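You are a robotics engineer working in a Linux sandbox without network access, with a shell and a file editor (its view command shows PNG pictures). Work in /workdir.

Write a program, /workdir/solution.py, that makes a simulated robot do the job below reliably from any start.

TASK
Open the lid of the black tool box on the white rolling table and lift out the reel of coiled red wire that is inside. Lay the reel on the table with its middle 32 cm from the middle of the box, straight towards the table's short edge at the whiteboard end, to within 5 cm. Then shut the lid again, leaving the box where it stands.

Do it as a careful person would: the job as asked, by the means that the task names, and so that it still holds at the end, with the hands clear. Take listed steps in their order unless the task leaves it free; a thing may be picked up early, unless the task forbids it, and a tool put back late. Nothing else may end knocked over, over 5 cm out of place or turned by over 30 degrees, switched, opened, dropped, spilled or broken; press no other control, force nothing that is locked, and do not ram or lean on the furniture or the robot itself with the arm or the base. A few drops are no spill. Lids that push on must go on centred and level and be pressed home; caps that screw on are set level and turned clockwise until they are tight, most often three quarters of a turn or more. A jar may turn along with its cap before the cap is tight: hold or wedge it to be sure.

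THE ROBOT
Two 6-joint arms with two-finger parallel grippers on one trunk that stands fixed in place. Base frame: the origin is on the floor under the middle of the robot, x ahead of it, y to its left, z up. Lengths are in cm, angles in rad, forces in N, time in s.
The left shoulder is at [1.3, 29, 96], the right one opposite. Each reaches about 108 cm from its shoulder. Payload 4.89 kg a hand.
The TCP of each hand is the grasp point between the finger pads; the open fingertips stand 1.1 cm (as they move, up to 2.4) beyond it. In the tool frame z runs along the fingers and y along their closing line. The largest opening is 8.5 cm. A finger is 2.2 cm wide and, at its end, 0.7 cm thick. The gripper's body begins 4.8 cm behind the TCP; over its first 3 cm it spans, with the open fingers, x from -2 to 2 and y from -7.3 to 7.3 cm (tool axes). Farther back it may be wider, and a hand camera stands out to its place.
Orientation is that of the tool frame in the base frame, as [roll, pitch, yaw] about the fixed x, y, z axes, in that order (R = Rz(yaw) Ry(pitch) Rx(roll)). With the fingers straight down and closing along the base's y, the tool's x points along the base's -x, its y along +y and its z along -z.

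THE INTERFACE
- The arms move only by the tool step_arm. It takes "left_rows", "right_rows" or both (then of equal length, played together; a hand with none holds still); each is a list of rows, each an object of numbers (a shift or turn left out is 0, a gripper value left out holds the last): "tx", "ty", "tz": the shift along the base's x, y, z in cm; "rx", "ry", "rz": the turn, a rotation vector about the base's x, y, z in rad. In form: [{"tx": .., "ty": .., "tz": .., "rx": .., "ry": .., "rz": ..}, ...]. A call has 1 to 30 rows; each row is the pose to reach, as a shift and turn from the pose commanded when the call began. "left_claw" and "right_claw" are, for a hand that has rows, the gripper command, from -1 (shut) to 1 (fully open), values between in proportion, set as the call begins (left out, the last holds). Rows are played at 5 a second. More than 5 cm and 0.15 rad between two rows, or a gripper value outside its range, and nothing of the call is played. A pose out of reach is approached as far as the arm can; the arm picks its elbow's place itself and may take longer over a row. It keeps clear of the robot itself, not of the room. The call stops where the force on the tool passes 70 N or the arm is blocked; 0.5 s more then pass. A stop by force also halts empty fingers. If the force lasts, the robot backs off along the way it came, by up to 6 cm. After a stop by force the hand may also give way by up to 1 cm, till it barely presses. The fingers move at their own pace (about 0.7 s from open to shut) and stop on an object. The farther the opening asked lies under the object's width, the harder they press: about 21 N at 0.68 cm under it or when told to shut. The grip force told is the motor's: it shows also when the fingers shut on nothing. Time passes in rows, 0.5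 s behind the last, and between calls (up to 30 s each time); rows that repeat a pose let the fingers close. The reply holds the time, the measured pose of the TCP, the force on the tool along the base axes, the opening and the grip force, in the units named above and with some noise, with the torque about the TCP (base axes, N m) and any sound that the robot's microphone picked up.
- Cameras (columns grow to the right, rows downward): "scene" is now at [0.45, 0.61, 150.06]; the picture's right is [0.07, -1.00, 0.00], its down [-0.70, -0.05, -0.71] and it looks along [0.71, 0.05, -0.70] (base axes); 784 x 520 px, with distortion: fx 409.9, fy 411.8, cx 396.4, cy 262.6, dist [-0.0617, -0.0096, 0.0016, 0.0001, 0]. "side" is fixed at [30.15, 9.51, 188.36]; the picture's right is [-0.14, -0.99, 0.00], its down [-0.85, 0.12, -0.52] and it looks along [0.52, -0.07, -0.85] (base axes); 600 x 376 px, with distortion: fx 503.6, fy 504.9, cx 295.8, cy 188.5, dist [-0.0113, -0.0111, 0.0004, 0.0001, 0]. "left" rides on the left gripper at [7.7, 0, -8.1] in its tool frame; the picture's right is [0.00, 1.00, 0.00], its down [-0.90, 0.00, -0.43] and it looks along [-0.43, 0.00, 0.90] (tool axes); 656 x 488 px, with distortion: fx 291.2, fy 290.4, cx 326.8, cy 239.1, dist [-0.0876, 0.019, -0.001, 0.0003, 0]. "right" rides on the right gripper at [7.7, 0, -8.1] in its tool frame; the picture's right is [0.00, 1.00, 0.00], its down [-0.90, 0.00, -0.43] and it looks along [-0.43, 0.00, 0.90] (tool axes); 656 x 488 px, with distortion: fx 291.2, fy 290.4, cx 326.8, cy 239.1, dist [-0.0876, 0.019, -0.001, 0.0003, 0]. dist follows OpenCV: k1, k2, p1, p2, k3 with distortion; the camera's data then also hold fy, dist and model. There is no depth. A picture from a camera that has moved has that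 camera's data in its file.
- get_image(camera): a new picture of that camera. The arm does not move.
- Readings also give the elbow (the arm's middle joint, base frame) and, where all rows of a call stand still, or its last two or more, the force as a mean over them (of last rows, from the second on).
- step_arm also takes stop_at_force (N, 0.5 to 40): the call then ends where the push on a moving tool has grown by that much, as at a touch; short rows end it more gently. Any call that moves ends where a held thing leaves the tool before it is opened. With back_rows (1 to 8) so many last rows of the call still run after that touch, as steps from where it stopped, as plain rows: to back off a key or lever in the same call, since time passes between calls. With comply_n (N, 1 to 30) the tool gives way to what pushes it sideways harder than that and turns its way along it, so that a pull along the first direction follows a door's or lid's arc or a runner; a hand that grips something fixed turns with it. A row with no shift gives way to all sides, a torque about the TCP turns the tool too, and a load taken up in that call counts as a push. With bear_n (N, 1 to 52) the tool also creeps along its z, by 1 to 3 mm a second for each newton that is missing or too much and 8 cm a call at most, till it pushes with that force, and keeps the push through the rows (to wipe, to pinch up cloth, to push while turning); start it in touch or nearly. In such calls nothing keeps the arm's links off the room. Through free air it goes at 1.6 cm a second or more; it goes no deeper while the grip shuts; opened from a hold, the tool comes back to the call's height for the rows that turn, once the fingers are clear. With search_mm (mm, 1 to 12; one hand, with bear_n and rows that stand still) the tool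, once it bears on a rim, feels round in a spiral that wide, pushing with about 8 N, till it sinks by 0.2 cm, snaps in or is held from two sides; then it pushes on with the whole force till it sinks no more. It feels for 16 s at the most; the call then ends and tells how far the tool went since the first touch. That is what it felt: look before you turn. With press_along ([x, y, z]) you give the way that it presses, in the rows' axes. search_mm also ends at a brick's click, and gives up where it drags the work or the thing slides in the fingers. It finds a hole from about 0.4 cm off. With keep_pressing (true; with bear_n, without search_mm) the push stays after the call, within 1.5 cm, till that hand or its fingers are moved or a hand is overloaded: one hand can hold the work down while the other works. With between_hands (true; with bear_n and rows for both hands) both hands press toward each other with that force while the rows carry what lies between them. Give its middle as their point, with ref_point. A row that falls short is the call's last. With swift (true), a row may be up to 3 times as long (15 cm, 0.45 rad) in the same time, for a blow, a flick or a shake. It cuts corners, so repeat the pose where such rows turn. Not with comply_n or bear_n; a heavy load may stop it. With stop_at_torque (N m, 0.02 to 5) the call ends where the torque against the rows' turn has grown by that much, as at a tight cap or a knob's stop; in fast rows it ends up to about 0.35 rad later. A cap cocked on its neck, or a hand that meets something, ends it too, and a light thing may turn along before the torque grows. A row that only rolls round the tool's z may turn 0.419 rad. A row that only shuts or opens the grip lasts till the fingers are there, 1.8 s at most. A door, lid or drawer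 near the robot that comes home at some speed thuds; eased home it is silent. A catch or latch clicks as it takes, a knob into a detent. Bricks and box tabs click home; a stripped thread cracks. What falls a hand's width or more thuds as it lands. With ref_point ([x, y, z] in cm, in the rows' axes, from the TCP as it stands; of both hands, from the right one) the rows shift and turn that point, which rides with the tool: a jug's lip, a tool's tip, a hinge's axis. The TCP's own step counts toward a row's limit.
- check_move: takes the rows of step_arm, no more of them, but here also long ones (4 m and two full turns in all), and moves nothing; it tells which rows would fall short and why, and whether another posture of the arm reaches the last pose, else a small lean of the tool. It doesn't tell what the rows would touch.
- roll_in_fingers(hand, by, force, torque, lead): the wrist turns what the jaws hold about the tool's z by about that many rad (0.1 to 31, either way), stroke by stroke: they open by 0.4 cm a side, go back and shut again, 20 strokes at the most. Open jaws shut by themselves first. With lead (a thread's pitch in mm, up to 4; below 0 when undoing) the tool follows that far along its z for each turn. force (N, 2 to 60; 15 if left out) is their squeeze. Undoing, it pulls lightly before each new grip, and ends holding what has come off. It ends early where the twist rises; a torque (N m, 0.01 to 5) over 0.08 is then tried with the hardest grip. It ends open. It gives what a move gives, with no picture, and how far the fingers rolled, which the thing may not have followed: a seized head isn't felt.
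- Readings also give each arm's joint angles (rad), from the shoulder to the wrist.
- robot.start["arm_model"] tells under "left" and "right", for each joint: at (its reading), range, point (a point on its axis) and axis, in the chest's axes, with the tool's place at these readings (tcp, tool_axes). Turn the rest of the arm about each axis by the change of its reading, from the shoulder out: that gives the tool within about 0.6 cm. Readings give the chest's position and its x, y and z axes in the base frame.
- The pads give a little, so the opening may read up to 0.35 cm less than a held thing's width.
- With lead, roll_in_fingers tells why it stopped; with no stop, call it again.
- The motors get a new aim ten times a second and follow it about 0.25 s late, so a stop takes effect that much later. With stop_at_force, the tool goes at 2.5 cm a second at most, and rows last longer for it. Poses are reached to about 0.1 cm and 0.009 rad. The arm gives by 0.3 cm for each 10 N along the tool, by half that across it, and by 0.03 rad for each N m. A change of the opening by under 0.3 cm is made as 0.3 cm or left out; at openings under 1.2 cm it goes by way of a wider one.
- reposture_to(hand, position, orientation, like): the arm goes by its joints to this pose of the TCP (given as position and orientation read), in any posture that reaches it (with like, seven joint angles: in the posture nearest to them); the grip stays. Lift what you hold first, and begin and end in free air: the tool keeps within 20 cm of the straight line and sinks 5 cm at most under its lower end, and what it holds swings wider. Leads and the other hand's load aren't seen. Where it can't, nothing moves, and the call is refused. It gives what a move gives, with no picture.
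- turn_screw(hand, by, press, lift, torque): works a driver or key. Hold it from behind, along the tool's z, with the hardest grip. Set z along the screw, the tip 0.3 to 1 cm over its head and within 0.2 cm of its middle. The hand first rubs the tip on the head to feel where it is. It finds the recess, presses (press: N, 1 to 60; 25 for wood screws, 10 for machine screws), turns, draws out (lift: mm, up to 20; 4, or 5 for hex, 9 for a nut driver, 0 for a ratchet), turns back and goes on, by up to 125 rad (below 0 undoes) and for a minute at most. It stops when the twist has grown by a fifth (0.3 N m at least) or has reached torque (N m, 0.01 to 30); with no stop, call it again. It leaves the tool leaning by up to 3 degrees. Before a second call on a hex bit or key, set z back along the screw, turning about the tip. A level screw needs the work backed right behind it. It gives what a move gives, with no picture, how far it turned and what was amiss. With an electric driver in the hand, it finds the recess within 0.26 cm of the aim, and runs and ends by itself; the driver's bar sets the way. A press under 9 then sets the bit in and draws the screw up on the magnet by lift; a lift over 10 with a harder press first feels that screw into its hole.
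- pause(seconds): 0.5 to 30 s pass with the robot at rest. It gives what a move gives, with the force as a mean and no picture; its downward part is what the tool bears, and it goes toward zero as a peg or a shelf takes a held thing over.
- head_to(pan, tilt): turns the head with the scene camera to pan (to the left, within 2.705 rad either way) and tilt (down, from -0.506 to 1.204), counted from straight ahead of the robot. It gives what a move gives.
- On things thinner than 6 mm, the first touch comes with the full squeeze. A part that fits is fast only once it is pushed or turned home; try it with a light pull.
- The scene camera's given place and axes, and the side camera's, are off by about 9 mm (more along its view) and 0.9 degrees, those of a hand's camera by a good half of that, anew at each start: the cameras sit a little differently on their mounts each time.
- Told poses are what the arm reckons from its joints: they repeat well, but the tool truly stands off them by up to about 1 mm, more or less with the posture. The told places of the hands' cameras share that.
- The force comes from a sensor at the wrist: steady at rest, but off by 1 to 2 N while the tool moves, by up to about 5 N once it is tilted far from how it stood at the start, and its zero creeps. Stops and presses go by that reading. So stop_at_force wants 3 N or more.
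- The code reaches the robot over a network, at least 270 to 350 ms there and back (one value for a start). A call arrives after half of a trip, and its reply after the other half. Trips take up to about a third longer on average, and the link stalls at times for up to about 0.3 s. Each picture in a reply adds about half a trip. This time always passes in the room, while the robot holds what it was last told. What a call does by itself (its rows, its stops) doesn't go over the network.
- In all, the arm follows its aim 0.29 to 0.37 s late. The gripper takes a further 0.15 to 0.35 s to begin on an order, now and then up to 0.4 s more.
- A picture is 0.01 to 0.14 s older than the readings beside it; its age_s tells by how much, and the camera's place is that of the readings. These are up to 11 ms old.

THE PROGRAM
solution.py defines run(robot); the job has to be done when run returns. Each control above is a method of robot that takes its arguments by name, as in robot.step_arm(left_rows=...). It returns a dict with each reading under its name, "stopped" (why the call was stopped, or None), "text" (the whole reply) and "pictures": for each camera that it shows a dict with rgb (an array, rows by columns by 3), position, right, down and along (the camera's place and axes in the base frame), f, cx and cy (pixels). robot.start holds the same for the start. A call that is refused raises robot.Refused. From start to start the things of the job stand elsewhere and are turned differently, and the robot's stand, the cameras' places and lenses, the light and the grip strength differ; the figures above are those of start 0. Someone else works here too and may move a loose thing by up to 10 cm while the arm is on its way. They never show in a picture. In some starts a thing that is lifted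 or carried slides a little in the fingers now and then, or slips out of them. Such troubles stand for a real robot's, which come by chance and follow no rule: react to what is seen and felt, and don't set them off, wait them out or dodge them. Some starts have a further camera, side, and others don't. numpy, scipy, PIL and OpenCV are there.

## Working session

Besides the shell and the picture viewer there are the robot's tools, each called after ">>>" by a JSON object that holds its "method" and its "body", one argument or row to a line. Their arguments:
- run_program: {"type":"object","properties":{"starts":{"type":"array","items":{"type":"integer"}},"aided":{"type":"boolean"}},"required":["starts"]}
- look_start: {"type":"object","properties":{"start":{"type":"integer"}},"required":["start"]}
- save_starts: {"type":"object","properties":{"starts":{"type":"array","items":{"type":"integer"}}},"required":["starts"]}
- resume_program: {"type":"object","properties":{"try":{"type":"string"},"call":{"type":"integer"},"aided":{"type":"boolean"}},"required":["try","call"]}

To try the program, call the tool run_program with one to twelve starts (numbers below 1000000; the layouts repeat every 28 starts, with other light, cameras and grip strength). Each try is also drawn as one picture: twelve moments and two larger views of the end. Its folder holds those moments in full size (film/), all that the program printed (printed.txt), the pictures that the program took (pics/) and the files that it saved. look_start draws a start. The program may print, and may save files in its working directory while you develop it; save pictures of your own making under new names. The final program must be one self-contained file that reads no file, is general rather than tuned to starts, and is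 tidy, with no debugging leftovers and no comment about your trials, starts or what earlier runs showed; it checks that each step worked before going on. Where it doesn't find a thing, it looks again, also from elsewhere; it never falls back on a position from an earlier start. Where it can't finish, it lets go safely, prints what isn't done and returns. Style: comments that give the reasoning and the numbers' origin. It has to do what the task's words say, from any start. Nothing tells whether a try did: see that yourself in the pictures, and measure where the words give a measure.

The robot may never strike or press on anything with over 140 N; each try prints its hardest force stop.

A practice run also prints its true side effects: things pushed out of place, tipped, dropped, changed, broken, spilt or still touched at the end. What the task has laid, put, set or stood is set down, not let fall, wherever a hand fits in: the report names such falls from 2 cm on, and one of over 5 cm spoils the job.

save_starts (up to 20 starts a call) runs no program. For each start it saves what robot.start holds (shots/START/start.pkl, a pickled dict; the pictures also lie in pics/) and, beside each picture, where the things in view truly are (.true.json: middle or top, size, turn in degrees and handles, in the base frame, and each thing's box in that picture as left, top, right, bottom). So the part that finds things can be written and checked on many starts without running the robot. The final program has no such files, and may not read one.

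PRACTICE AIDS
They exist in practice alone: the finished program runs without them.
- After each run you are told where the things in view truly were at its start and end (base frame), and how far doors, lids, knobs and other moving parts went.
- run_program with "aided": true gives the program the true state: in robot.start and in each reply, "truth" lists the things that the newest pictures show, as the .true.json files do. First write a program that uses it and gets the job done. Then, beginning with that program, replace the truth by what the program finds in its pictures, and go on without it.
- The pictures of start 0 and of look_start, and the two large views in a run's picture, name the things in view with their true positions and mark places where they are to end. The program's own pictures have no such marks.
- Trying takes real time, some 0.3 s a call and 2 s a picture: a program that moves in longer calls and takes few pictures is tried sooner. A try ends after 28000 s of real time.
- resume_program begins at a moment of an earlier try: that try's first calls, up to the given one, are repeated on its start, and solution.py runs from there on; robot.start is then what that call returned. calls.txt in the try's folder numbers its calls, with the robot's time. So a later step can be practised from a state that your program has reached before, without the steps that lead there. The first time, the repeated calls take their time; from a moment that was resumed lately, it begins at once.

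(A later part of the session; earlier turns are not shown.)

```bash
cd /workdir && ls && cat src/a_base.py && cat src/b_arm.py
```

```text
__pycache__
dev
pics
runs
shots
solution.py
src
start0
"""Open the tool box, lay the wire reel on the table beside it, and shut the box.

The lid has a catch that can hold more than it takes to tip the light box, so
one hand pinches the lid's lip while the other braces the body right under it.
Pictures give places to about half a centimetre; touches give the rest.

Lengths are in cm and forces in N. Angles named in degrees say so.
The box frame has its origin under the middle of the box, on the table:
u runs from the front (lip) to the hinge, v to the left, z up.
"""
import itertools

import cv2
import numpy as np
from scipy.ndimage import map_coordinates
from scipy.optimize import least_squares
from scipy.spatial.transform import Rotation

UP = np.array([0.0, 0.0, 1.0])


class Trouble(Exception):
    """A step did not work; the text says what was seen or felt."""


# ---------------------------------------------------------------- geometry

def unit(v):
    v = np.asarray(v, float)
    return v / np.linalg.norm(v)


def turn(axis, degrees):
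    return Rotation.from_rotvec(unit(axis) * np.radians(degrees)).as_matrix()


def rotvec(matrix):
    return Rotation.from_matrix(matrix).as_rotvec()


def tool_axes(heading, down, roll=0.0):
    """Tool frame whose fingers point `down` degrees below the level heading.

    With no roll the jaws close level and the camera is on the lower side.
    """
    level = np.array([[0.0, 0, 1], [0, 1, 0], [-1, 0, 0]])
    return turn(UP, heading) @ turn([0, 1, 0], down) @ level @ turn(UP, roll)


class Frame:
    """A level frame: origin and heading (degrees) in the base frame."""

    def __init__(self, origin, heading):
        self.origin = np.array(origin, float)
        self.heading = float(heading)
        self.axes = turn(UP, heading)
        self.back, self.left = self.axes[:, 0], self.axes[:, 1]

    def to_base(self, points):
        return self.origin + np.asarray(points, float) @ self.axes.T

    def to_local(self, points):
        return (np.asarray(points, float) - self.origin) @ self.axes

    def shifted(self, local):
        return Frame(self.to_base(local), self.heading)


# ------------------------------------------------- the things, as measured

TABLE_HEIGHT = 74.0     # only a first guess for the pictures; a touch refines it
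HINGE = np.array([10.6, 0.0, 12.4])
OPEN_DEGREES = 105.0
# The lid frame is the box frame moved to the hinge and turned with the lid.
LID_FRONT = -21.0       # outer face of the lid's front wall
LID_WALL = 0.5          # its thickness
LIP_DEPTH, LIP_BOTTOM, LIP_TOP = 0.7, 0.2, 1.0
LIP_THICKNESS = LIP_TOP - LIP_BOTTOM
BRACE_SPOT = np.array([-9.75, 0.0, 2.8])    # low on the tapered front wall, for leverage


# -------------------------------------------------------------------- arms

FULL_OPENING = 8.5
WRIST_BEHIND = 24.2     # from the TCP back to the crossing of the last two joints


def tip_reach(opening):
    """How far the fingertips stand beyond the TCP: they swing on links 5.7 cm long."""
    return np.sqrt(5.7 ** 2 - (opening / 2 - 0.5) ** 2) - 3.32


def tip_corners(axes, opening):
    """The outer corners of the fingertips (2.2 wide, 0.7 thick), from the TCP."""
    return np.array([(x, y, tip_reach(opening)) for x in (-1.1, 1.1)
                     for y in (-opening / 2 - 0.7, opening / 2 + 0.7)]) @ axes.T


def hand_spheres(opening):
    """Spheres (x, y, z, radius) that fill the hand, in the tool frame; the pads come first."""
    shut = np.array([(0, 0.35, 1.3, 1.0), (0, 0.35, -0.5, 1.1), (0, 1.5, -2.6, 1.3),
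                     (0, 3.3, -4.4, 1.5), (0, 5.2, -6.3, 1.3), (0, 2.3, -8.5, 2.0)])
    wide = np.array([(0, 4.6, 0.1, 1.0), (0, 4.6, -1.7, 1.1), (0, 5.6, -3.9, 1.4),
                     (0, 5.8, -6.2, 1.5), (0, 5.6, -8.5, 1.4), (0, 2.3, -8.5, 2.0)])
    finger = shut + (wide - shut) * opening / FULL_OPENING
    fingers = np.stack([finger, finger * [1, -1, 1, 1]], axis=1).reshape(-1, 4)
    camera_and_plug = [(8.1, 0, -10.2, 2.0), (5.3, 0, -11.5, 1.0), (-4.2, 0, -10.3, 1.9)]
    body = [(0, 0, -6.8, 2.0)] + [(0, 0, z, 3.9) for z in (-12.5, -15, -18, -21, -24, -26.5)]
    return np.vstack([fingers, camera_and_plug, body])


def between(start, end, step, degrees):
    """Evenly spaced poses from one pose to another, the first left out."""
    shift, twist = end[0] - start[0], rotvec(end[1] @ start[1].T)
    count = int(np.ceil(max(1, np.linalg.norm(shift) / step, np.degrees(np.linalg.norm(twist)) / degrees)))
    return [(start[0] + shift * share, Rotation.from_rotvec(twist * share).as_matrix() @ start[1])
            for share in np.arange(1, count + 1) / count]


class Arm:
    """Kinematics and moves of one arm. A pose is (TCP position, tool axes)."""

    JOINTS = [0, 1, 3, 4, 5, 6]     # the third entry of the model is a dummy

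    def __init__(self, robot, name):
        self.robot, self.name = robot, name
        self.side = 1 if name == "left" else -1
        model = robot.start["arm_model"][name]
        chest = np.array(robot.start["chest position"])
        chest_axes = np.array(robot.start["chest axes"])
        self.zero = np.array(model["at"])[self.JOINTS]
        self.limits = np.array(model["range"])[self.JOINTS]
        self.pivots = chest + np.array(model["point"])[self.JOINTS] @ chest_axes
        self.spins = np.array([unit(a) for a in np.array(model["axis"])[self.JOINTS] @ chest_axes])
        self.tool = (chest + np.array(model["tcp"]) @ chest_axes,
                     Rotation.from_matrix((np.array(model["tool_axes"]) @ chest_axes).T).as_matrix())
        self.read(robot.start)
        self.pose = self.measured   # the pose last commanded, which rows count from

    def read(self, reply):
        def value(key):
            return np.array(reply[f"{self.name}_{key}"], float)
        self.measured = (value("position"), Rotation.from_euler("xyz", value("orientation")).as_matrix())
        self.force, self.opening = value("force"), float(value("grip_width"))
        self.joints = value("joint angles")[self.JOINTS]

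    def forward(self, joints):
        """The tool's pose, a point on each joint's axis, and the axes."""
        turns = Rotation.from_rotvec(self.spins * (joints - self.zero)[:, None]).as_matrix()
        shift, axes, points, spins = np.zeros(3), np.eye(3), [], []
        for pivot, spin, step in zip(self.pivots, self.spins, turns):
            points.append(axes @ pivot + shift)
            spins.append(axes @ spin)
            shift, axes = shift + axes @ (pivot - step @ pivot), axes @ step
        return (axes @ self.tool[0] + shift, axes @ self.tool[1]), np.array(points), np.array(spins)

    def solve(self, pose, joints=None):
        """Joint angles for a pose with the elbow up and the wrist unflipped, or None."""
        if joints is None:
            down = np.arcsin(-pose[1][2, 2])
            joints = np.array([0.3, 1.0, 1.3, np.pi + 0.3 - down, np.pi / 2, 0.0])
            roll = rotvec(self.forward(joints)[0][1].T @ pose[1])[2]
            joints[5] = -roll * self.side
        for _ in range(40):
            (place, axes), points, spins = self.forward(joints)
            miss = np.r_[pose[0] - place, 30 * rotvec(pose[1] @ axes.T)]
            if np.linalg.norm(miss) < 0.03:
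                joints = np.r_[joints[:5], (joints[5] + np.pi) % (2 * np.pi) - np.pi]
                within = np.all((joints > self.limits[:, 0] + 0.06) & (joints < self.limits[:, 1] - 0.06))
                return joints if within and joints[2] > 0.2 and joints[4] > 0.2 else None
            jacobian = np.vstack([np.cross(spins, place - points).T, 30 * spins.T])
            step = jacobian.T @ np.linalg.solve(jacobian @ jacobian.T + np.eye(6), miss)
            joints = joints + step * min(1, 0.4 / np.abs(step).max())
            joints[2] = max(joints[2], 0.1)
        return None

    def spheres(self, joints, opening):
        """Spheres that fill the hand, the wrist and the forearm, in the base frame."""
        (place, axes), points, _ = self.forward(joints)
        hand = hand_spheres(opening)
        parts = [np.c_[place + hand[:, :3] @ axes.T, hand[:, 3]]]
        wrist = place - WRIST_BEHIND * axes[:, 2]
        for start, end, radius, shares in ((wrist, points[4], 4.2, (0.4, 0.8, 1.15)),
                                           (points[4], points[3], 4.8, (0.3, 0.6, 0.9, 1.1)),
                                           (points[3], points[2], 4.8, np.linspace(0.1, 1, 8))):
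            parts.append(np.c_[start + np.outer(shares, end - start), np.full(len(shares), radius)])
        return np.vstack(parts)

    def rows(self, poses):
        keys = ("tx", "ty", "tz", "rx", "ry", "rz")
        return [dict(zip(keys, map(float, np.r_[place - self.pose[0], rotvec(axes @ self.pose[1].T)])))
                for place, axes in poses]

    def spread(self, poses, step=4.0, degrees=7.0):
        """Fill in poses so that no row is longer than asked (five rows a second)."""
        return [pose for pair in zip([self.pose] + poses, poses) for pose in between(*pair, step, degrees)]

    def shifted(self, shift):
        return self.pose[0] + shift, self.pose[1]

    def follow(self, poses, step=4.0, rest=0, opening=None, **options):
        """Move through the poses; return why the move was stopped, or None."""
        poses = self.spread(poses, step)
        poses += poses[-1:] * rest
        if opening is not None:
            options[f"{self.name}_claw"] = 2 * opening / FULL_OPENING - 1
        return play({self: poses}, **options)

    def move(self, poses, **options):
        """A move through free air, which has to arrive."""
        stopped = self.follow(poses, **options)
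        miss = np.linalg.norm(self.measured[0] - poses[-1][0])
        if stopped or miss > 1.0:
            self.pose = self.measured
            raise Trouble(f"the {self.name} hand ended {miss:.1f} cm off its aim ({stopped})")

    def travel(self, pose, opening=None):
        """Go by the joints, so that no joint meets its limit on the way."""
        goal = self.solve(pose)
        if goal is None:
            raise Trouble(f"the {self.name} arm cannot reach {np.round(pose[0])}")
        count = int(np.abs(goal - self.joints).max() / 0.02) + 2
        fine = [self.forward(joints)[0] for joints in np.linspace(self.joints, goal, count)]
        poses = [self.pose]
        for this, following in zip(fine, fine[1:]):
            if len(between(poses[-1], following, 4.0, 7.0)) > 1:
                poses.append(this)
        self.move(poses[1:] + [pose], opening=opening)

    def rest(self):
        """Stand still and return the mean force."""
        self.follow([self.pose], rest=2)
        return self.force

    def jaws(self, opening):
        """Set the jaws and wait for them (up to 1.4 s); return the opening reached."""
        self.follow([self.pose], rest=5, opening=opening)
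        return self.opening

    def touch(self, shift, force=3.0):
        """Creep along `shift` at 0.75 cm/s; return whether something was met."""
        self.rest()
        return self.follow([self.shifted(shift)], step=0.15, stop_at_force=force) is not None

    def look(self):
        view = View(self.robot.get_image(camera=self.name)["pictures"][self.name])
        view.hide(self.spheres(self.joints, self.opening)[:12])
        return view

    def park(self):
        """Fingers down, high and to the side: clear of the other arm and of the head's view."""
        self.travel((np.array([42.0, 38.0 * self.side, 122.0]), tool_axes(0, 90)))


def play(paths, **options):
    """Play poses of one arm, or of both together; return why it was stopped, or None."""
    for first in range(0, len(next(iter(paths.values()))), 30):
        parts = {arm: poses[first:first + 30] for arm, poses in paths.items()}
        rows = {f"{arm.name}_rows": arm.rows(poses) for arm, poses in parts.items()}
        reply = next(iter(paths)).robot.step_arm(**rows, **options)
        for arm, poses in parts.items():
            arm.read(reply)
            arm.pose = arm.measured if reply["stopped"] else poses[-1]
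        if reply["stopped"]:
            return reply["stopped"]
    return None


def camera_pose(place, target, heading):
    """Hand pose that puts its camera at `place`, tipped to face `target`."""
    sight = target - place
    down = np.degrees(np.arctan2(-sight[2], sight @ turn(UP, heading)[:, 0]))
    # The camera sits at (7.7, 0, -8.1) and leans 25.5 degrees toward the fingers.
    axes = tool_axes(heading, down + 25.5)
    return place - axes @ [7.7, 0, -8.1], axes
```

```bash
cd /workdir && cat src/c_vision.py && cat src/d_lid.py && cat dev/dbg.py dev/r1.py dev/mk.sh
```

```text
# ------------------------------------------------------------------ vision

class View:
    """One picture with its camera model."""

    def __init__(self, picture):
        self.rgb = np.asarray(picture["rgb"], np.float32)
        self.place = np.array(picture["position"], float)
        self.axes = np.array([picture[k] for k in ("right", "down", "along")], float)
        self.focal = np.array([picture["f"], picture.get("fy", picture["f"])])
        self.centre = np.array([picture["cx"], picture["cy"]])
        self.dist = np.array(picture.get("dist", np.zeros(5)), float)
        self.size = np.array(self.rgb.shape[1::-1])
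        # Differences of log brightness do not depend on light or exposure.
        self.shade = np.log(cv2.GaussianBlur(self.rgb.mean(axis=2), (0, 0), 0.8) + 10)
        self.hidden = np.zeros(self.shade.shape, np.uint8)

    def flat(self, points):
        """Pinhole coordinates, in which straight edges stay straight."""
        local = (np.asarray(points, float) - self.place) @ self.axes.T
        return local[..., :2] / np.maximum(local[..., 2:], 1e-3)

    def pixel(self, points):
        # The lens model folds back far outside the picture, hence the clip.
        x, y = np.moveaxis(np.clip(self.flat(points), -1.6, 1.6), -1, 0)
        k1, k2, p1, p2, k3 = self.dist
        r2 = x * x + y * y
        gain = 1 + r2 * (k1 + r2 * (k2 + r2 * k3))
        bent = [x * gain + 2 * p1 * x * y + p2 * (r2 + 2 * x * x),
                y * gain + 2 * p2 * x * y + p1 * (r2 + 2 * y * y)]
        return np.stack(bent, axis=-1) * self.focal + self.centre

    def on_level(self, pixels, height):
        """Where the rays through these pixels meet a level plane."""
        matrix = np.array([[self.focal[0], 0, self.centre[0]],
                           [0, self.focal[1], self.centre[1]], [0, 0, 1]])
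        pixels = np.asarray(pixels, float).reshape(-1, 1, 2)
        flat = cv2.undistortPoints(pixels, matrix, self.dist).reshape(-1, 2)
        rays = np.c_[flat, np.ones(len(flat))] @ self.axes
        return self.place + rays * ((height - self.place[2]) / np.minimum(rays[:, 2:], -1e-3))

    def sample(self, pixels, image=None):
        image = self.shade if image is None else image
        return map_coordinates(image, [pixels[..., 1], pixels[..., 0]], order=1, mode="nearest")

    def shows(self, pixels):
        inside = np.all((pixels > 3) & (pixels < self.size - 4), axis=-1)
        return inside & (self.sample(pixels, self.hidden) == 0)

    def hide(self, spheres):
        """Mark what these spheres (parts of the robot) cover."""
        depth = (spheres[:, :3] - self.place) @ self.axes[2]
        for sphere, ahead in zip(spheres[depth > 2.5], depth[depth > 2.5]):
            sight = unit(sphere[:3] - self.place)
            across = unit(np.cross(sight, self.axes[1]))
            ring = np.outer(CIRCLE[:, 0], across) + np.outer(CIRCLE[:, 1], np.cross(sight, across))
            # The extra centimetre is for the error of the camera's place.
            rim = self.pixel(sphere[:3] + ring * (sphere[3] + min(1.0, 0.04 * ahead)))
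            cv2.fillConvexPoly(self.hidden, cv2.convexHull(rim.astype(np.int32)), 1)


CIRCLE = np.array([(np.cos(t), np.sin(t)) for t in np.radians(np.arange(0, 360, 15))])


def outline(view, corners, spacing=1.5):
    """Points along the silhouette of a convex body, and their outward normals in the picture."""
    hull = cv2.convexHull(view.flat(corners).astype(np.float32), returnPoints=False)[:, 0]
    points, ahead = [], []
    for start, end in zip(corners[hull], corners[np.roll(hull, -1)]):
        count = max(1, round(np.linalg.norm(end - start) / spacing))
        points.append(start + np.outer((np.arange(count) + 0.5) / count, end - start))
        ahead.append(points[-1] + 0.01 * unit(end - start))
    points = np.vstack(points)
    pixels = view.pixel(points)
    normals = (view.pixel(np.vstack(ahead)) - pixels)[:, ::-1] * [1, -1]
    normals /= np.linalg.norm(normals, axis=1, keepdims=True) + 1e-12
    normals *= np.sign(np.sum(normals * (pixels - pixels.mean(axis=0)), axis=1))[:, None]
    return points, pixels, normals


def rounded_ring(half_u, half_v, z, radius=1.6):
    arc = np.radians([0, 45, 90])
    return [(su * (half_u - radius + radius * np.cos(t)), sv * (half_v - radius + radius * np.sin(t)), z)
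            for su in (-1, 1) for sv in (-1, 1) for t in arc]


BOX_HULL = np.array(rounded_ring(9.6, 19.2, 0.3) + rounded_ring(10.4, 20.0, 12.3)
                    + rounded_ring(10.0, 19.6, 16.8) + rounded_ring(9.0, 18.6, 17.8))
CLASP = np.array([-11.0, 11.2, 12.0])


def outline_contrast(view, box, reach):
    """Share of the box's outline that is dark inside and light outside (0 to 1)."""
    _, pixels, normals = outline(view, box.to_base(BOX_HULL), 3.0)
    seen = view.shows(pixels + reach * normals) & view.shows(pixels - reach * normals)
    if seen.mean() < 0.4:
        return 0.0
    step = view.sample(pixels + reach * normals) - view.sample(pixels - reach * normals)
    return float(np.clip(step[seen] / 0.5, -1, 1).sum() / max(seen.sum(), 0.7 * len(seen)))


def clasp_contrast(view, box):
    """How much lighter the two metal clasps are than the wall between them."""
    shades = [view.sample(view.pixel(box.to_base([CLASP * [1, v, 1]])))[0] for v in (-1, 1, -0.5, 0.5)]
    return min(shades[:2]) - max(shades[2:])


def edge_offsets(view, pixels, normals, reach):
    """For each pixel: how far along its normal the steepest rise of brightness lies, and how steep it is."""
    steps = np.arange(-reach - 1, reach + 1.01, 0.5)
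    shade = view.sample(pixels[:, None] + steps[:, None] * normals[:, None])
    rise = shade[:, 4:] - shade[:, :-4]
    best = np.argmax(rise * (1 - 0.3 * np.abs(steps[2:-2]) / reach), axis=1)
    return steps[2:-2][best], rise[np.arange(len(best)), best]


def fit_box(view, box, slack):
    """Fit the box's outline to a picture, starting within `slack` cm of it."""
    scale = view.focal[0] / np.linalg.norm(box.to_base([0, 0, 10]) - view.place)
    for share in (1.0, 0.7, 0.5, 0.3, 0.3):
        reach = max(3, round(slack * share * scale))
        points, pixels, normals = outline(view, box.to_base(BOX_HULL), 1.0)
        offsets, rise = edge_offsets(view, pixels, normals, reach)
        keep = (rise > 0.06) & view.shows(pixels + reach * normals) & view.shows(pixels - reach * normals)
        if keep.sum() < 25:
            break
        local, normals = box.to_local(points[keep]), normals[keep]
        edges = pixels[keep] + offsets[keep, None] * normals

        def moved(change):
            return Frame(box.origin + [change[0], change[1], 0], box.heading + change[2])

        def misses(change):
            return np.sum((view.pixel(moved(change).to_base(local)) - edges) * normals, axis=1) / scale

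        box = moved(least_squares(misses, np.zeros(3), loss="cauchy", f_scale=0.3, diff_step=1e-3).x)
    return box


def search_box(view):
    """The shut box anywhere on a table top in this picture, or None."""
    # Places whose inside is dark are shortlisted, then judged by their outline.
    columns, rows = np.meshgrid(np.arange(0, view.size[0], 7), np.arange(0, view.size[1], 7))
    middles = view.on_level(np.c_[columns.ravel(), rows.ravel()], TABLE_HEIGHT + 9) - 9 * UP
    middles = middles[np.linalg.norm(middles[:, :2], axis=1) < 140]
    inside = np.array(list(itertools.product((-7, 7), (-16, -8, 0, 8, 16), (3, 14))))
    around = np.array([(u, v, 0) for u in (-13, 0) for v in (-25, 25)] + [(-14, v, 0) for v in (-12, 0, 12)])
    shortlist = []
    for heading in range(-90, 90, 10):
        axes = turn(UP, heading)
        dark = view.pixel(middles[:, None] + inside @ axes.T)
        light = view.pixel(middles[:, None] + around @ axes.T)
        score = (np.median(view.sample(light), axis=1) - np.percentile(view.sample(dark), 85, axis=1))
        score[view.shows(dark).mean(axis=1) < 0.6] = -9
        shortlist += [(score[i], Frame(middles[i], heading)) for i in np.argsort(-score)[:25]]
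    shortlist = [box for _, box in sorted(shortlist, key=lambda entry: -entry[0])[:150]]
    shortlist.sort(key=lambda box: -outline_contrast(view, box, 7))
    fits = [fit_box(view, box, 3.0) for box in shortlist[:4]]
    fits.sort(key=lambda box: -outline_contrast(view, box, 3))
    for box in fits:
        if outline_contrast(view, box, 3) > 0.55 and clasp_contrast(view, box) > 0.15:
            return box
    return None


# --------------------------------------------------------------------- lid

FEEL_OPENING = 3.6      # takes in the lip even if its height is 1.3 cm off
LOOSE_OPENING = 3.0     # lets the lid's edge pivot freely between the fingers
LOOSE_DEGREES, PINCH_DEGREES = 10.0, 46.0
LIP_SLANT = -20.0       # the two hands come in from either side, to make room


class Lid:
    """Opens and shuts the lid with one hand; the other braces the body against the catch."""

    def __init__(self, box, hand, brace):
        self.box, self.hand, self.brace = box, hand, brace
        self.slant = LIP_SLANT * hand.side

    def lip_pose(self, gap=0.0, rise=0.0, opening=LIP_THICKNESS):
        """Jaws one above the other round the shut lip, their leading corner `gap` off the wall."""
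        axes = tool_axes(self.box.heading + self.slant, 0, 90 * self.hand.side)
        tip = self.box.to_base(HINGE + [LID_FRONT - gap, 0, (LIP_BOTTOM + LIP_TOP) / 2 + rise])
        lead = np.max(tip_corners(axes, opening) @ self.box.back)
        middle = (tip_reach(opening) * axes[:, 2]) @ self.box.left
        return tip - lead * self.box.back - middle * self.box.left, axes

    def brace_pose(self, gap=0.0, aside=0.0):
        """Shut fingertips on the front wall under the lip; the camera clears wall and table."""
        side = self.brace.side
        axes = tool_axes(self.box.heading - 45 * side, 30, 60 * side)
        corners = tip_corners(axes, 0)
        spot = self.box.to_base(BRACE_SPOT + [-gap, aside * side, 0])
        return spot - corners[np.argmax(corners @ self.box.back)], axes

    def swing_pose(self, degrees, pinched):
        """The hand on the lid's front edge with the lid this far open.

        Turning the hand with the lid would put the wrist out of reach, so it
        stays nearly level and the edge pivots between the fingers. A pinch
        squeezes the lip out until the fingers lie 50 degrees to the lid; until
        then the jaws are loose and the lid's weight keeps it on the lower one.
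        """
        pitch = np.interp(degrees, [LOOSE_DEGREES, PINCH_DEGREES, OPEN_DEGREES], [0, -10, 20])
        lag = np.radians(degrees - pitch)
        along, across = np.array([np.cos(lag), 0, np.sin(lag)]), np.array([-np.sin(lag), 0, np.cos(lag)])
        lip_corner = np.array([LID_FRONT - LIP_DEPTH, 0, LIP_TOP])
        rim_corner = np.array([LID_FRONT + LID_WALL, 0, 0])
        if not pinched:
            # As deep as the upper fingertip allows without meeting the wall.
            depth = min(1.4, (LOOSE_OPENING * np.sin(lag) - LID_WALL) / np.cos(lag))
            tip = rim_corner + depth * along + LOOSE_OPENING / 2 * across
        elif degrees <= LOOSE_DEGREES:
            tip = lip_corner + (LIP_DEPTH - 0.1) * along - LIP_THICKNESS / 2 * across
        else:
            tip = lip_corner + 1.2 * along - (lip_corner - rim_corner) @ across / 2 * across
        place, axes = self.lip_pose()
        tipped = turn(self.box.left, pitch)
        from_tip = place - self.box.to_base(HINGE + [LID_FRONT, 0, (LIP_BOTTOM + LIP_TOP) / 2])
        return self.box.to_base(HINGE + turn([0, 1, 0], degrees) @ tip) + tipped @ from_tip, tipped @ axes

    def swing(self, start, end, pinched):
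        """Follow the arc, 3 degrees (1.1 cm) a row."""
        angles = np.linspace(start, end, int(abs(end - start) / 3) + 2)
        self.hand.move([self.swing_pose(degrees, pinched) for degrees in angles], step=1.5, rest=2)

    def hover(self, pose, back=10.0, rise=10.0):
        return pose[0] - back * pose[1][:, 2] + rise * UP, pose[1]

    def feel_front(self):
        """Touch the front wall with the jaws round the lip, and correct the box's place by it."""
        if not self.hand.touch(3.5 * self.box.back):
            raise Trouble("the fingers did not meet the box's front")
        off = (self.hand.measured[0] - self.lip_pose(opening=FEEL_OPENING)[0]) @ self.box.back
        self.box = self.box.shifted([off + 0.05, 0, 0])

    def feel_lip(self, force):
        """Press the upper finger down on the lip; return how far above its expected height it is."""
        if not self.hand.touch(-3.2 * UP, force):
            raise Trouble("the upper finger did not meet the lip")
        return self.hand.measured[0][2] + self.hand.opening / 2 - self.box.to_base(HINGE)[2] - LIP_TOP

    def take_lip(self):
        hand = self.hand
        ready = self.lip_pose(gap=2.0, opening=FEEL_OPENING)
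        hand.travel(self.hover(ready), opening=FEEL_OPENING)
        hand.move([self.hover(ready, 3, 0), ready], step=2.5)
        self.feel_front()
        DBG('front',self)
        hand.move([self.lip_pose(gap=0.1, opening=FEEL_OPENING)])
        self.box = self.box.shifted([0, 0, self.feel_lip(3.0)])
        DBG('lip',self)
        hand.move([self.lip_pose(gap=0.05)], step=0.5)
        self.idle = hand.rest()
        if abs(hand.jaws(0) - LIP_THICKNESS) > 0.3:
            raise Trouble(f"the jaws shut to {hand.opening:.1f} cm, not on the lip")

    def brace_path(self):
        beside = self.brace_pose(gap=1.0, aside=4.0)
        return [self.hover(self.brace_pose(gap=1.0, aside=8.0), 12, 12), self.hover(beside, 6, 2), beside,
                self.brace_pose(gap=1.0)]

    def pop_catch(self):
        """Lift the lip bit by bit while the hands squeeze the box between lip and foot.

        Alone, the box tips at 9 N on the lip. Each newton of squeeze adds about
        one more, by its leverage and by the brace's friction. As both hands act
        on one upright line and cancel out, the box neither slides nor turns.
        """
        hand, brace, back = self.hand, self.brace, self.box.back
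        path = self.brace_path()
        brace.travel(path[0], opening=0)
        brace.move(path[1:], step=2.0)
        brace_idle = brace.rest()
        brace.move([self.brace_pose(gap=0.1)], step=0.5)
        held, spot = hand.pose, self.brace_pose()
        pull = push = rise = 0.0
        squeeze = lift = 0.0
        for _ in range(30):
            risen = hand.measured[0][2] - held[0][2]
            tipping = risen > 0.3 and lift > 8
            wanted = max(6.0, lift - 1.0) + (4.0 if tipping else 0.0)
            # The two arms in series give 0.06 cm for each newton.
            change = np.clip(0.05 * (wanted - squeeze), -0.05, 0.2)
            push += change if squeeze < 3 else change / 2
            pull += 0 if squeeze < 3 else change / 2
            rise += 0.12 if squeeze > wanted - 3 and not tipping else 0
            stopped = play({hand: [(held[0] - pull * back + rise * UP, held[1])] * 3,
                            brace: [(spot[0] + push * back - rise / 3 * UP, spot[1])] * 3})
            squeeze = (brace_idle - brace.force) @ back
            lift = (self.idle - hand.force)[2]
            DBG('pop %.1f %.1f'%(squeeze,lift),None,self.box.axes.T@(hand.measured[0]-held[0]),self.box.axes.T@(brace.measured[0]-spot[0]),hand.opening)
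            free = hand.measured[0][2] - held[0][2] > 0.45 and lift < 6.5
            if stopped or free or lift > 40 or hand.opening < 0.4:
                break
        # The brace still touches the wall, so it tells where the box is now.
        crept = (brace.measured[0] - spot[0]) @ back
        DBG('crept',None,crept)
        play({hand: [(held[0] + (rise if free else 0) * UP, held[1])] * 2, brace: [self.brace_pose(gap=0.3)] * 2})
        brace.move(path[::-1], step=3.0)
        if not free or hand.opening < 0.4:
            raise Trouble(f"the catch held at {lift:.0f} N" if hand.opening > 0.4 else "the lip slipped out")

    def open(self):
        hand = self.hand
        self.take_lip()
        self.pop_catch()
        DBG('popped',self)
        self.swing(4, LOOSE_DEGREES, pinched=True)
        DBG('10',self)
        hand.jaws(LOOSE_OPENING)
        DBG('loose',self)
        self.swing(LOOSE_DEGREES - 3, PINCH_DEGREES - 3, pinched=False)
        DBG('43',self)
        hand.move([self.swing_pose(PINCH_DEGREES, True)], step=0.5)
        hand.jaws(0)
        DBG('pinched',self)
        self.swing(PINCH_DEGREES, OPEN_DEGREES - 1, pinched=True)
        DBG('104',self)
        hand.jaws(FEEL_OPENING)
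        hand.move([self.hover(hand.pose, 10, 0)])
        DBG('open',self)

    def shut(self):
        hand = self.hand
        edge = self.swing_pose(OPEN_DEGREES, True)
        hand.travel(self.hover(edge, 10, 0), opening=FEEL_OPENING)
        hand.move([edge], step=1.5)
        hand.jaws(0)
        DBG('regrip',self)
        self.swing(OPEN_DEGREES, PINCH_DEGREES, pinched=True)
        DBG('46',self)
        hand.jaws(LOOSE_OPENING)
        DBG('loose',self)
        self.swing(PINCH_DEGREES - 3, 6, pinched=False)
        DBG('6',self)
        hand.move([self.lip_pose(0.15, rise, LOOSE_OPENING) for rise in (2.5, 0)], step=0.4)
        DBG('down',self)
        r=self.feel_lip(20.0)
        DBG('pressed',self,r)


np.set_printoptions(precision=2, suppress=True, linewidth=160)
_R={}
def _tr(rep,name):
    for t in rep.get('truth',[]) or []:
        if t['name']==name: return t
def DBG(label,lid=None,*more):
    robot=_R['robot']; s=''
    if lid is not None:
        h=lid.hand; s=f" w {h.opening} F {lid.box.axes.T@(h.force-getattr(lid,'idle',0))}"
        if 'truth' in robot.start and _R.get('pics',True):
            t=_tr(robot.get_image(camera='side' if 'side' in robot.start['pictures'] else 'scene'),'tool box lid')
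            if t:
                a=t['axis']; s+=f" angle {t['now']} hinge-est {lid.box.to_local(t['pivot'])-HINGE} dyaw {np.degrees(np.arctan2(-a[0],a[1]))-lid.box.heading:.1f}"
    print(label+s,*more)
def _wrap(robot):
    _R['robot']=robot
    f=robot.step_arm
    known=set(robot.start.keys())
    def g(**k):
        r=f(**k)
        for l in r['text'].split('\n'):
            key=l.split(':')[0]
            if key not in known and 'joints allow' not in key and not l.startswith('stopped'): 
                if key not in _R.setdefault('seen',set()) or 'mean' not in l: print('   >>',l[:150],[k for k in r if k not in known and k not in _R['seen']])
                _R['seen'].add(key); _R['seen'].update(r.keys())
        return r
    try: robot.step_arm=g
    except Exception as e: print(e)
def run(robot):
    _wrap(robot)
    L,R=Arm(robot,'left'),Arm(robot,'right')
    L.park(); R.park()
    robot.head_to(pan=0.1,tilt=0.65)
    v=View(robot.get_image(camera='scene')['pictures']['scene'])
    box=search_box(v)
    hand,brace=(L,R) if box.origin[1]>1 else (R,L)
    lid=Lid(box,hand,brace); DBG('scene',lid)
    hand.travel(camera_pose(box.to_base([-24,0,46]),box.to_base([3,0,12]),box.heading),opening=8.5)
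    v=hand.look(); lid.box=fit_box(v,box,5.0); DBG('hand',lid,outline_contrast(v,lid.box,4),clasp_contrast(v,lid.box))
    lid.open()
    lid.shut()
    hand.move([lid.lip_pose(3)])
#!/bin/bash
cd /workdir; cat src/[a-e]*.py dev/dbg.py $1 > solution.py; python3 -m py_compile solution.py
```

```bash
cd /workdir && ls runs runs/015_start19 && cat runs/015_start19/printed.txt && cat runs/015_start19/calls.txt | cut -c1-200
```

```text
runs:
003_start2
004_start20
005_start20
006_start18
006_start22
006_start23
006_start26
006_start48
007_start20
008_start20
009_start13
009_start16
009_start19
009_start22
009_start23
009_start26
009_start48
009_start9
010_start13
010_start16
010_start19
010_start26
011_start20
012_start13
012_start26
013_start18
014_start18
015_start19

runs/015_start19:
calls.txt
film
film.png
pics
printed.txt
solution.py
scene w 8.53 F [ 0.2 -0.6 -0.1] angle -0.0 hinge-est [-1.57 -0.53  0.  ] dyaw -0.4
hand w 8.53 F [-0.1  0.3 -0.2] angle -0.0 hinge-est [-0.59 -0.01  0.  ] dyaw 0.4 0.8903519557072566 0.68469095
   >> left_mean force: [-1.12, 0.44, -3.38] ['left_mean force', 'right_mean force', "left joints allow a turn about the tool's z of"]
front w 3.6 F [-1.7   0.19 -3.2 ] angle -0.0 hinge-est [-0.09 -0.01  0.  ] dyaw 0.4
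lip w 3.64 F [-0.9   0.39 -1.7 ] angle -0.0 hinge-est [-0.09 -0.01 -0.11] dyaw 0.4
pop 4.6 -0.3 [ 0.1 -0.   0. ] [0.   0.05 0.03] 0.8
pop 6.2 2.4 [ 0.1 -0.   0. ] [0.   0.05 0.03] 0.8
pop 6.3 4.5 [ 0.1  -0.    0.02] [0.   0.05 0.03] 0.8
pop 6.3 6.7 [ 0.1  -0.    0.03] [0.   0.05 0.02] 0.8
pop 5.9 9.4 [0.12 0.01 0.05] [ 0.    0.07 -0.06] 0.8
pop 6.5 11.2 [ 0.11 -0.    0.05] [ 0.02  0.07 -0.09] 0.8
pop 9.3 11.6 [ 0.11 -0.    0.05] [ 0.03  0.07 -0.09] 0.8
pop 9.9 13.6 [ 0.11 -0.01  0.07] [ 0.03  0.07 -0.09] 0.8
pop 12.1 16.1 [0.14 0.01 0.09] [ 0.05  0.09 -0.09] 0.8
pop 12.9 16.1 [0.14 0.01 0.09] [ 0.05  0.09 -0.09] 0.8
pop 15.0 1.2 [0.17 0.01 0.89] [ 0.05  0.09 -0.09] 0.8
crept 0.05100867615317133
popped w 0.8 F [ 1.5   0.11 -1.4 ] angle 2.4 hinge-est [ 0.11 -0.01 -0.11] dyaw 0.4
10 w 0.84 F [-2.4  -0.72 -3.  ] angle 10.1 hinge-est [ 0.11 -0.01 -0.11] dyaw 0.4
loose w 3.08 F [-3.7  -0.72 -2.1 ] angle 6.9 hinge-est [ 0.11 -0.01 -0.11] dyaw 0.4
43 w 3.04 F [-3.   -0.12  0.1 ] angle 42.1 hinge-est [ 1.82 -0.3  -0.11] dyaw -0.2
pinched w 0.0 F [-0.9   0.29 -0.5 ] angle 45.8 hinge-est [ 1.92 -0.3  -0.11] dyaw -0.2
104 w 0.0 F [-0.7  0.1  1.5] angle 105.0 hinge-est [ 1.82 -0.3  -0.11] dyaw -0.2
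open w 3.6 F [0.2 0.  1. ] angle 105.0 hinge-est [ 1.82 -0.3  -0.11] dyaw -0.2
regrip w 1.0 F [3.9  0.12 9.9 ] angle 104.7 hinge-est [ 1.82 -0.3  -0.11] dyaw -0.2
Traceback (most recent call last):
  File "solution.py", line 661, in run
    lid.shut()
    ~~~~~~~~^^
  File "solution.py", line 609, in shut
    self.swing(OPEN_DEGREES, PINCH_DEGREES, pinched=True)
    ~~~~~~~~~~^^^^^^^^^^^^^^^^^^^^^^^^^^^^^^^^^^^^^^^^^^^
  File "solution.py", line 503, in swing
    self.hand.move([self.swing_pose(degrees, pinched) for degrees in angles], step=1.5, rest=2)
    ~~~~~~~~~~~~~~^^^^^^^^^^^^^^^^^^^^^^^^^^^^^^^^^^^^^^^^^^^^^^^^^^^^^^^^^^^^^^^^^^^^^^^^^^^^^
  File "solution.py", line 215, in move
    raise Trouble(f"the {self.name} hand ended {miss:.1f} cm off its aim ({stopped})")
<run_path>.Trouble: the left hand ended 5.2 cm off its aim (stopped in row 17 (left hand): the held thing left the tool; the commanded pose is now the measured one)
1 1.7 s step_arm
2 4.1 s step_arm
3 5.5 s head_to
4 5.8 s get_image
5 7.2 s get_image
6 10.7 s step_arm
7 11.0 s get_image
8 11.5 s get_image
9 16.8 s step_arm
10 19.2 s step_arm
11 20.8 s step_arm
12 24.1 s step_arm
13 24.4 s get_image
14 25.7 s step_arm
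15 27.3 s step_arm
16 30.4 s step_arm
17 30.7 s get_image
18 32.5 s step_arm
19 34.0 s step_arm
20 36.8 s step_arm
21 41.6 s step_arm
22 45.6 s step_arm
23 47.2 s step_arm
24 48.6 s step_arm
25 50.2 s step_arm
26 51.8 s step_arm
27 53.4 s step_arm
28 55.0 s step_arm
29 56.5 s step_arm
30 58.1 s step_arm
31 59.7 s step_arm
32 61.3 s step_arm
33 62.9 s step_arm
34 64.4 s step_arm
35 66.0 s step_arm
36 67.4 s step_arm
37 70.8 s step_arm
38 71.1 s get_image
39 73.4 s step_arm
40 73.7 s get_image
41 76.6 s step_arm
42 76.9 s get_image
43 81.3 s step_arm
44 81.5 s get_image
45 83.1 s step_arm
46 85.7 s step_arm
47 86.0 s get_image
48 91.7 s step_arm
49 92.0 s get_image
50 94.9 s step_arm
51 96.5 s step_arm
52 96.8 s get_image
53 98.1 s step_arm
54 100.5 s step_arm
55 103.3 s step_arm
56 103.6 s get_image
57 107.9 s step_arm
```

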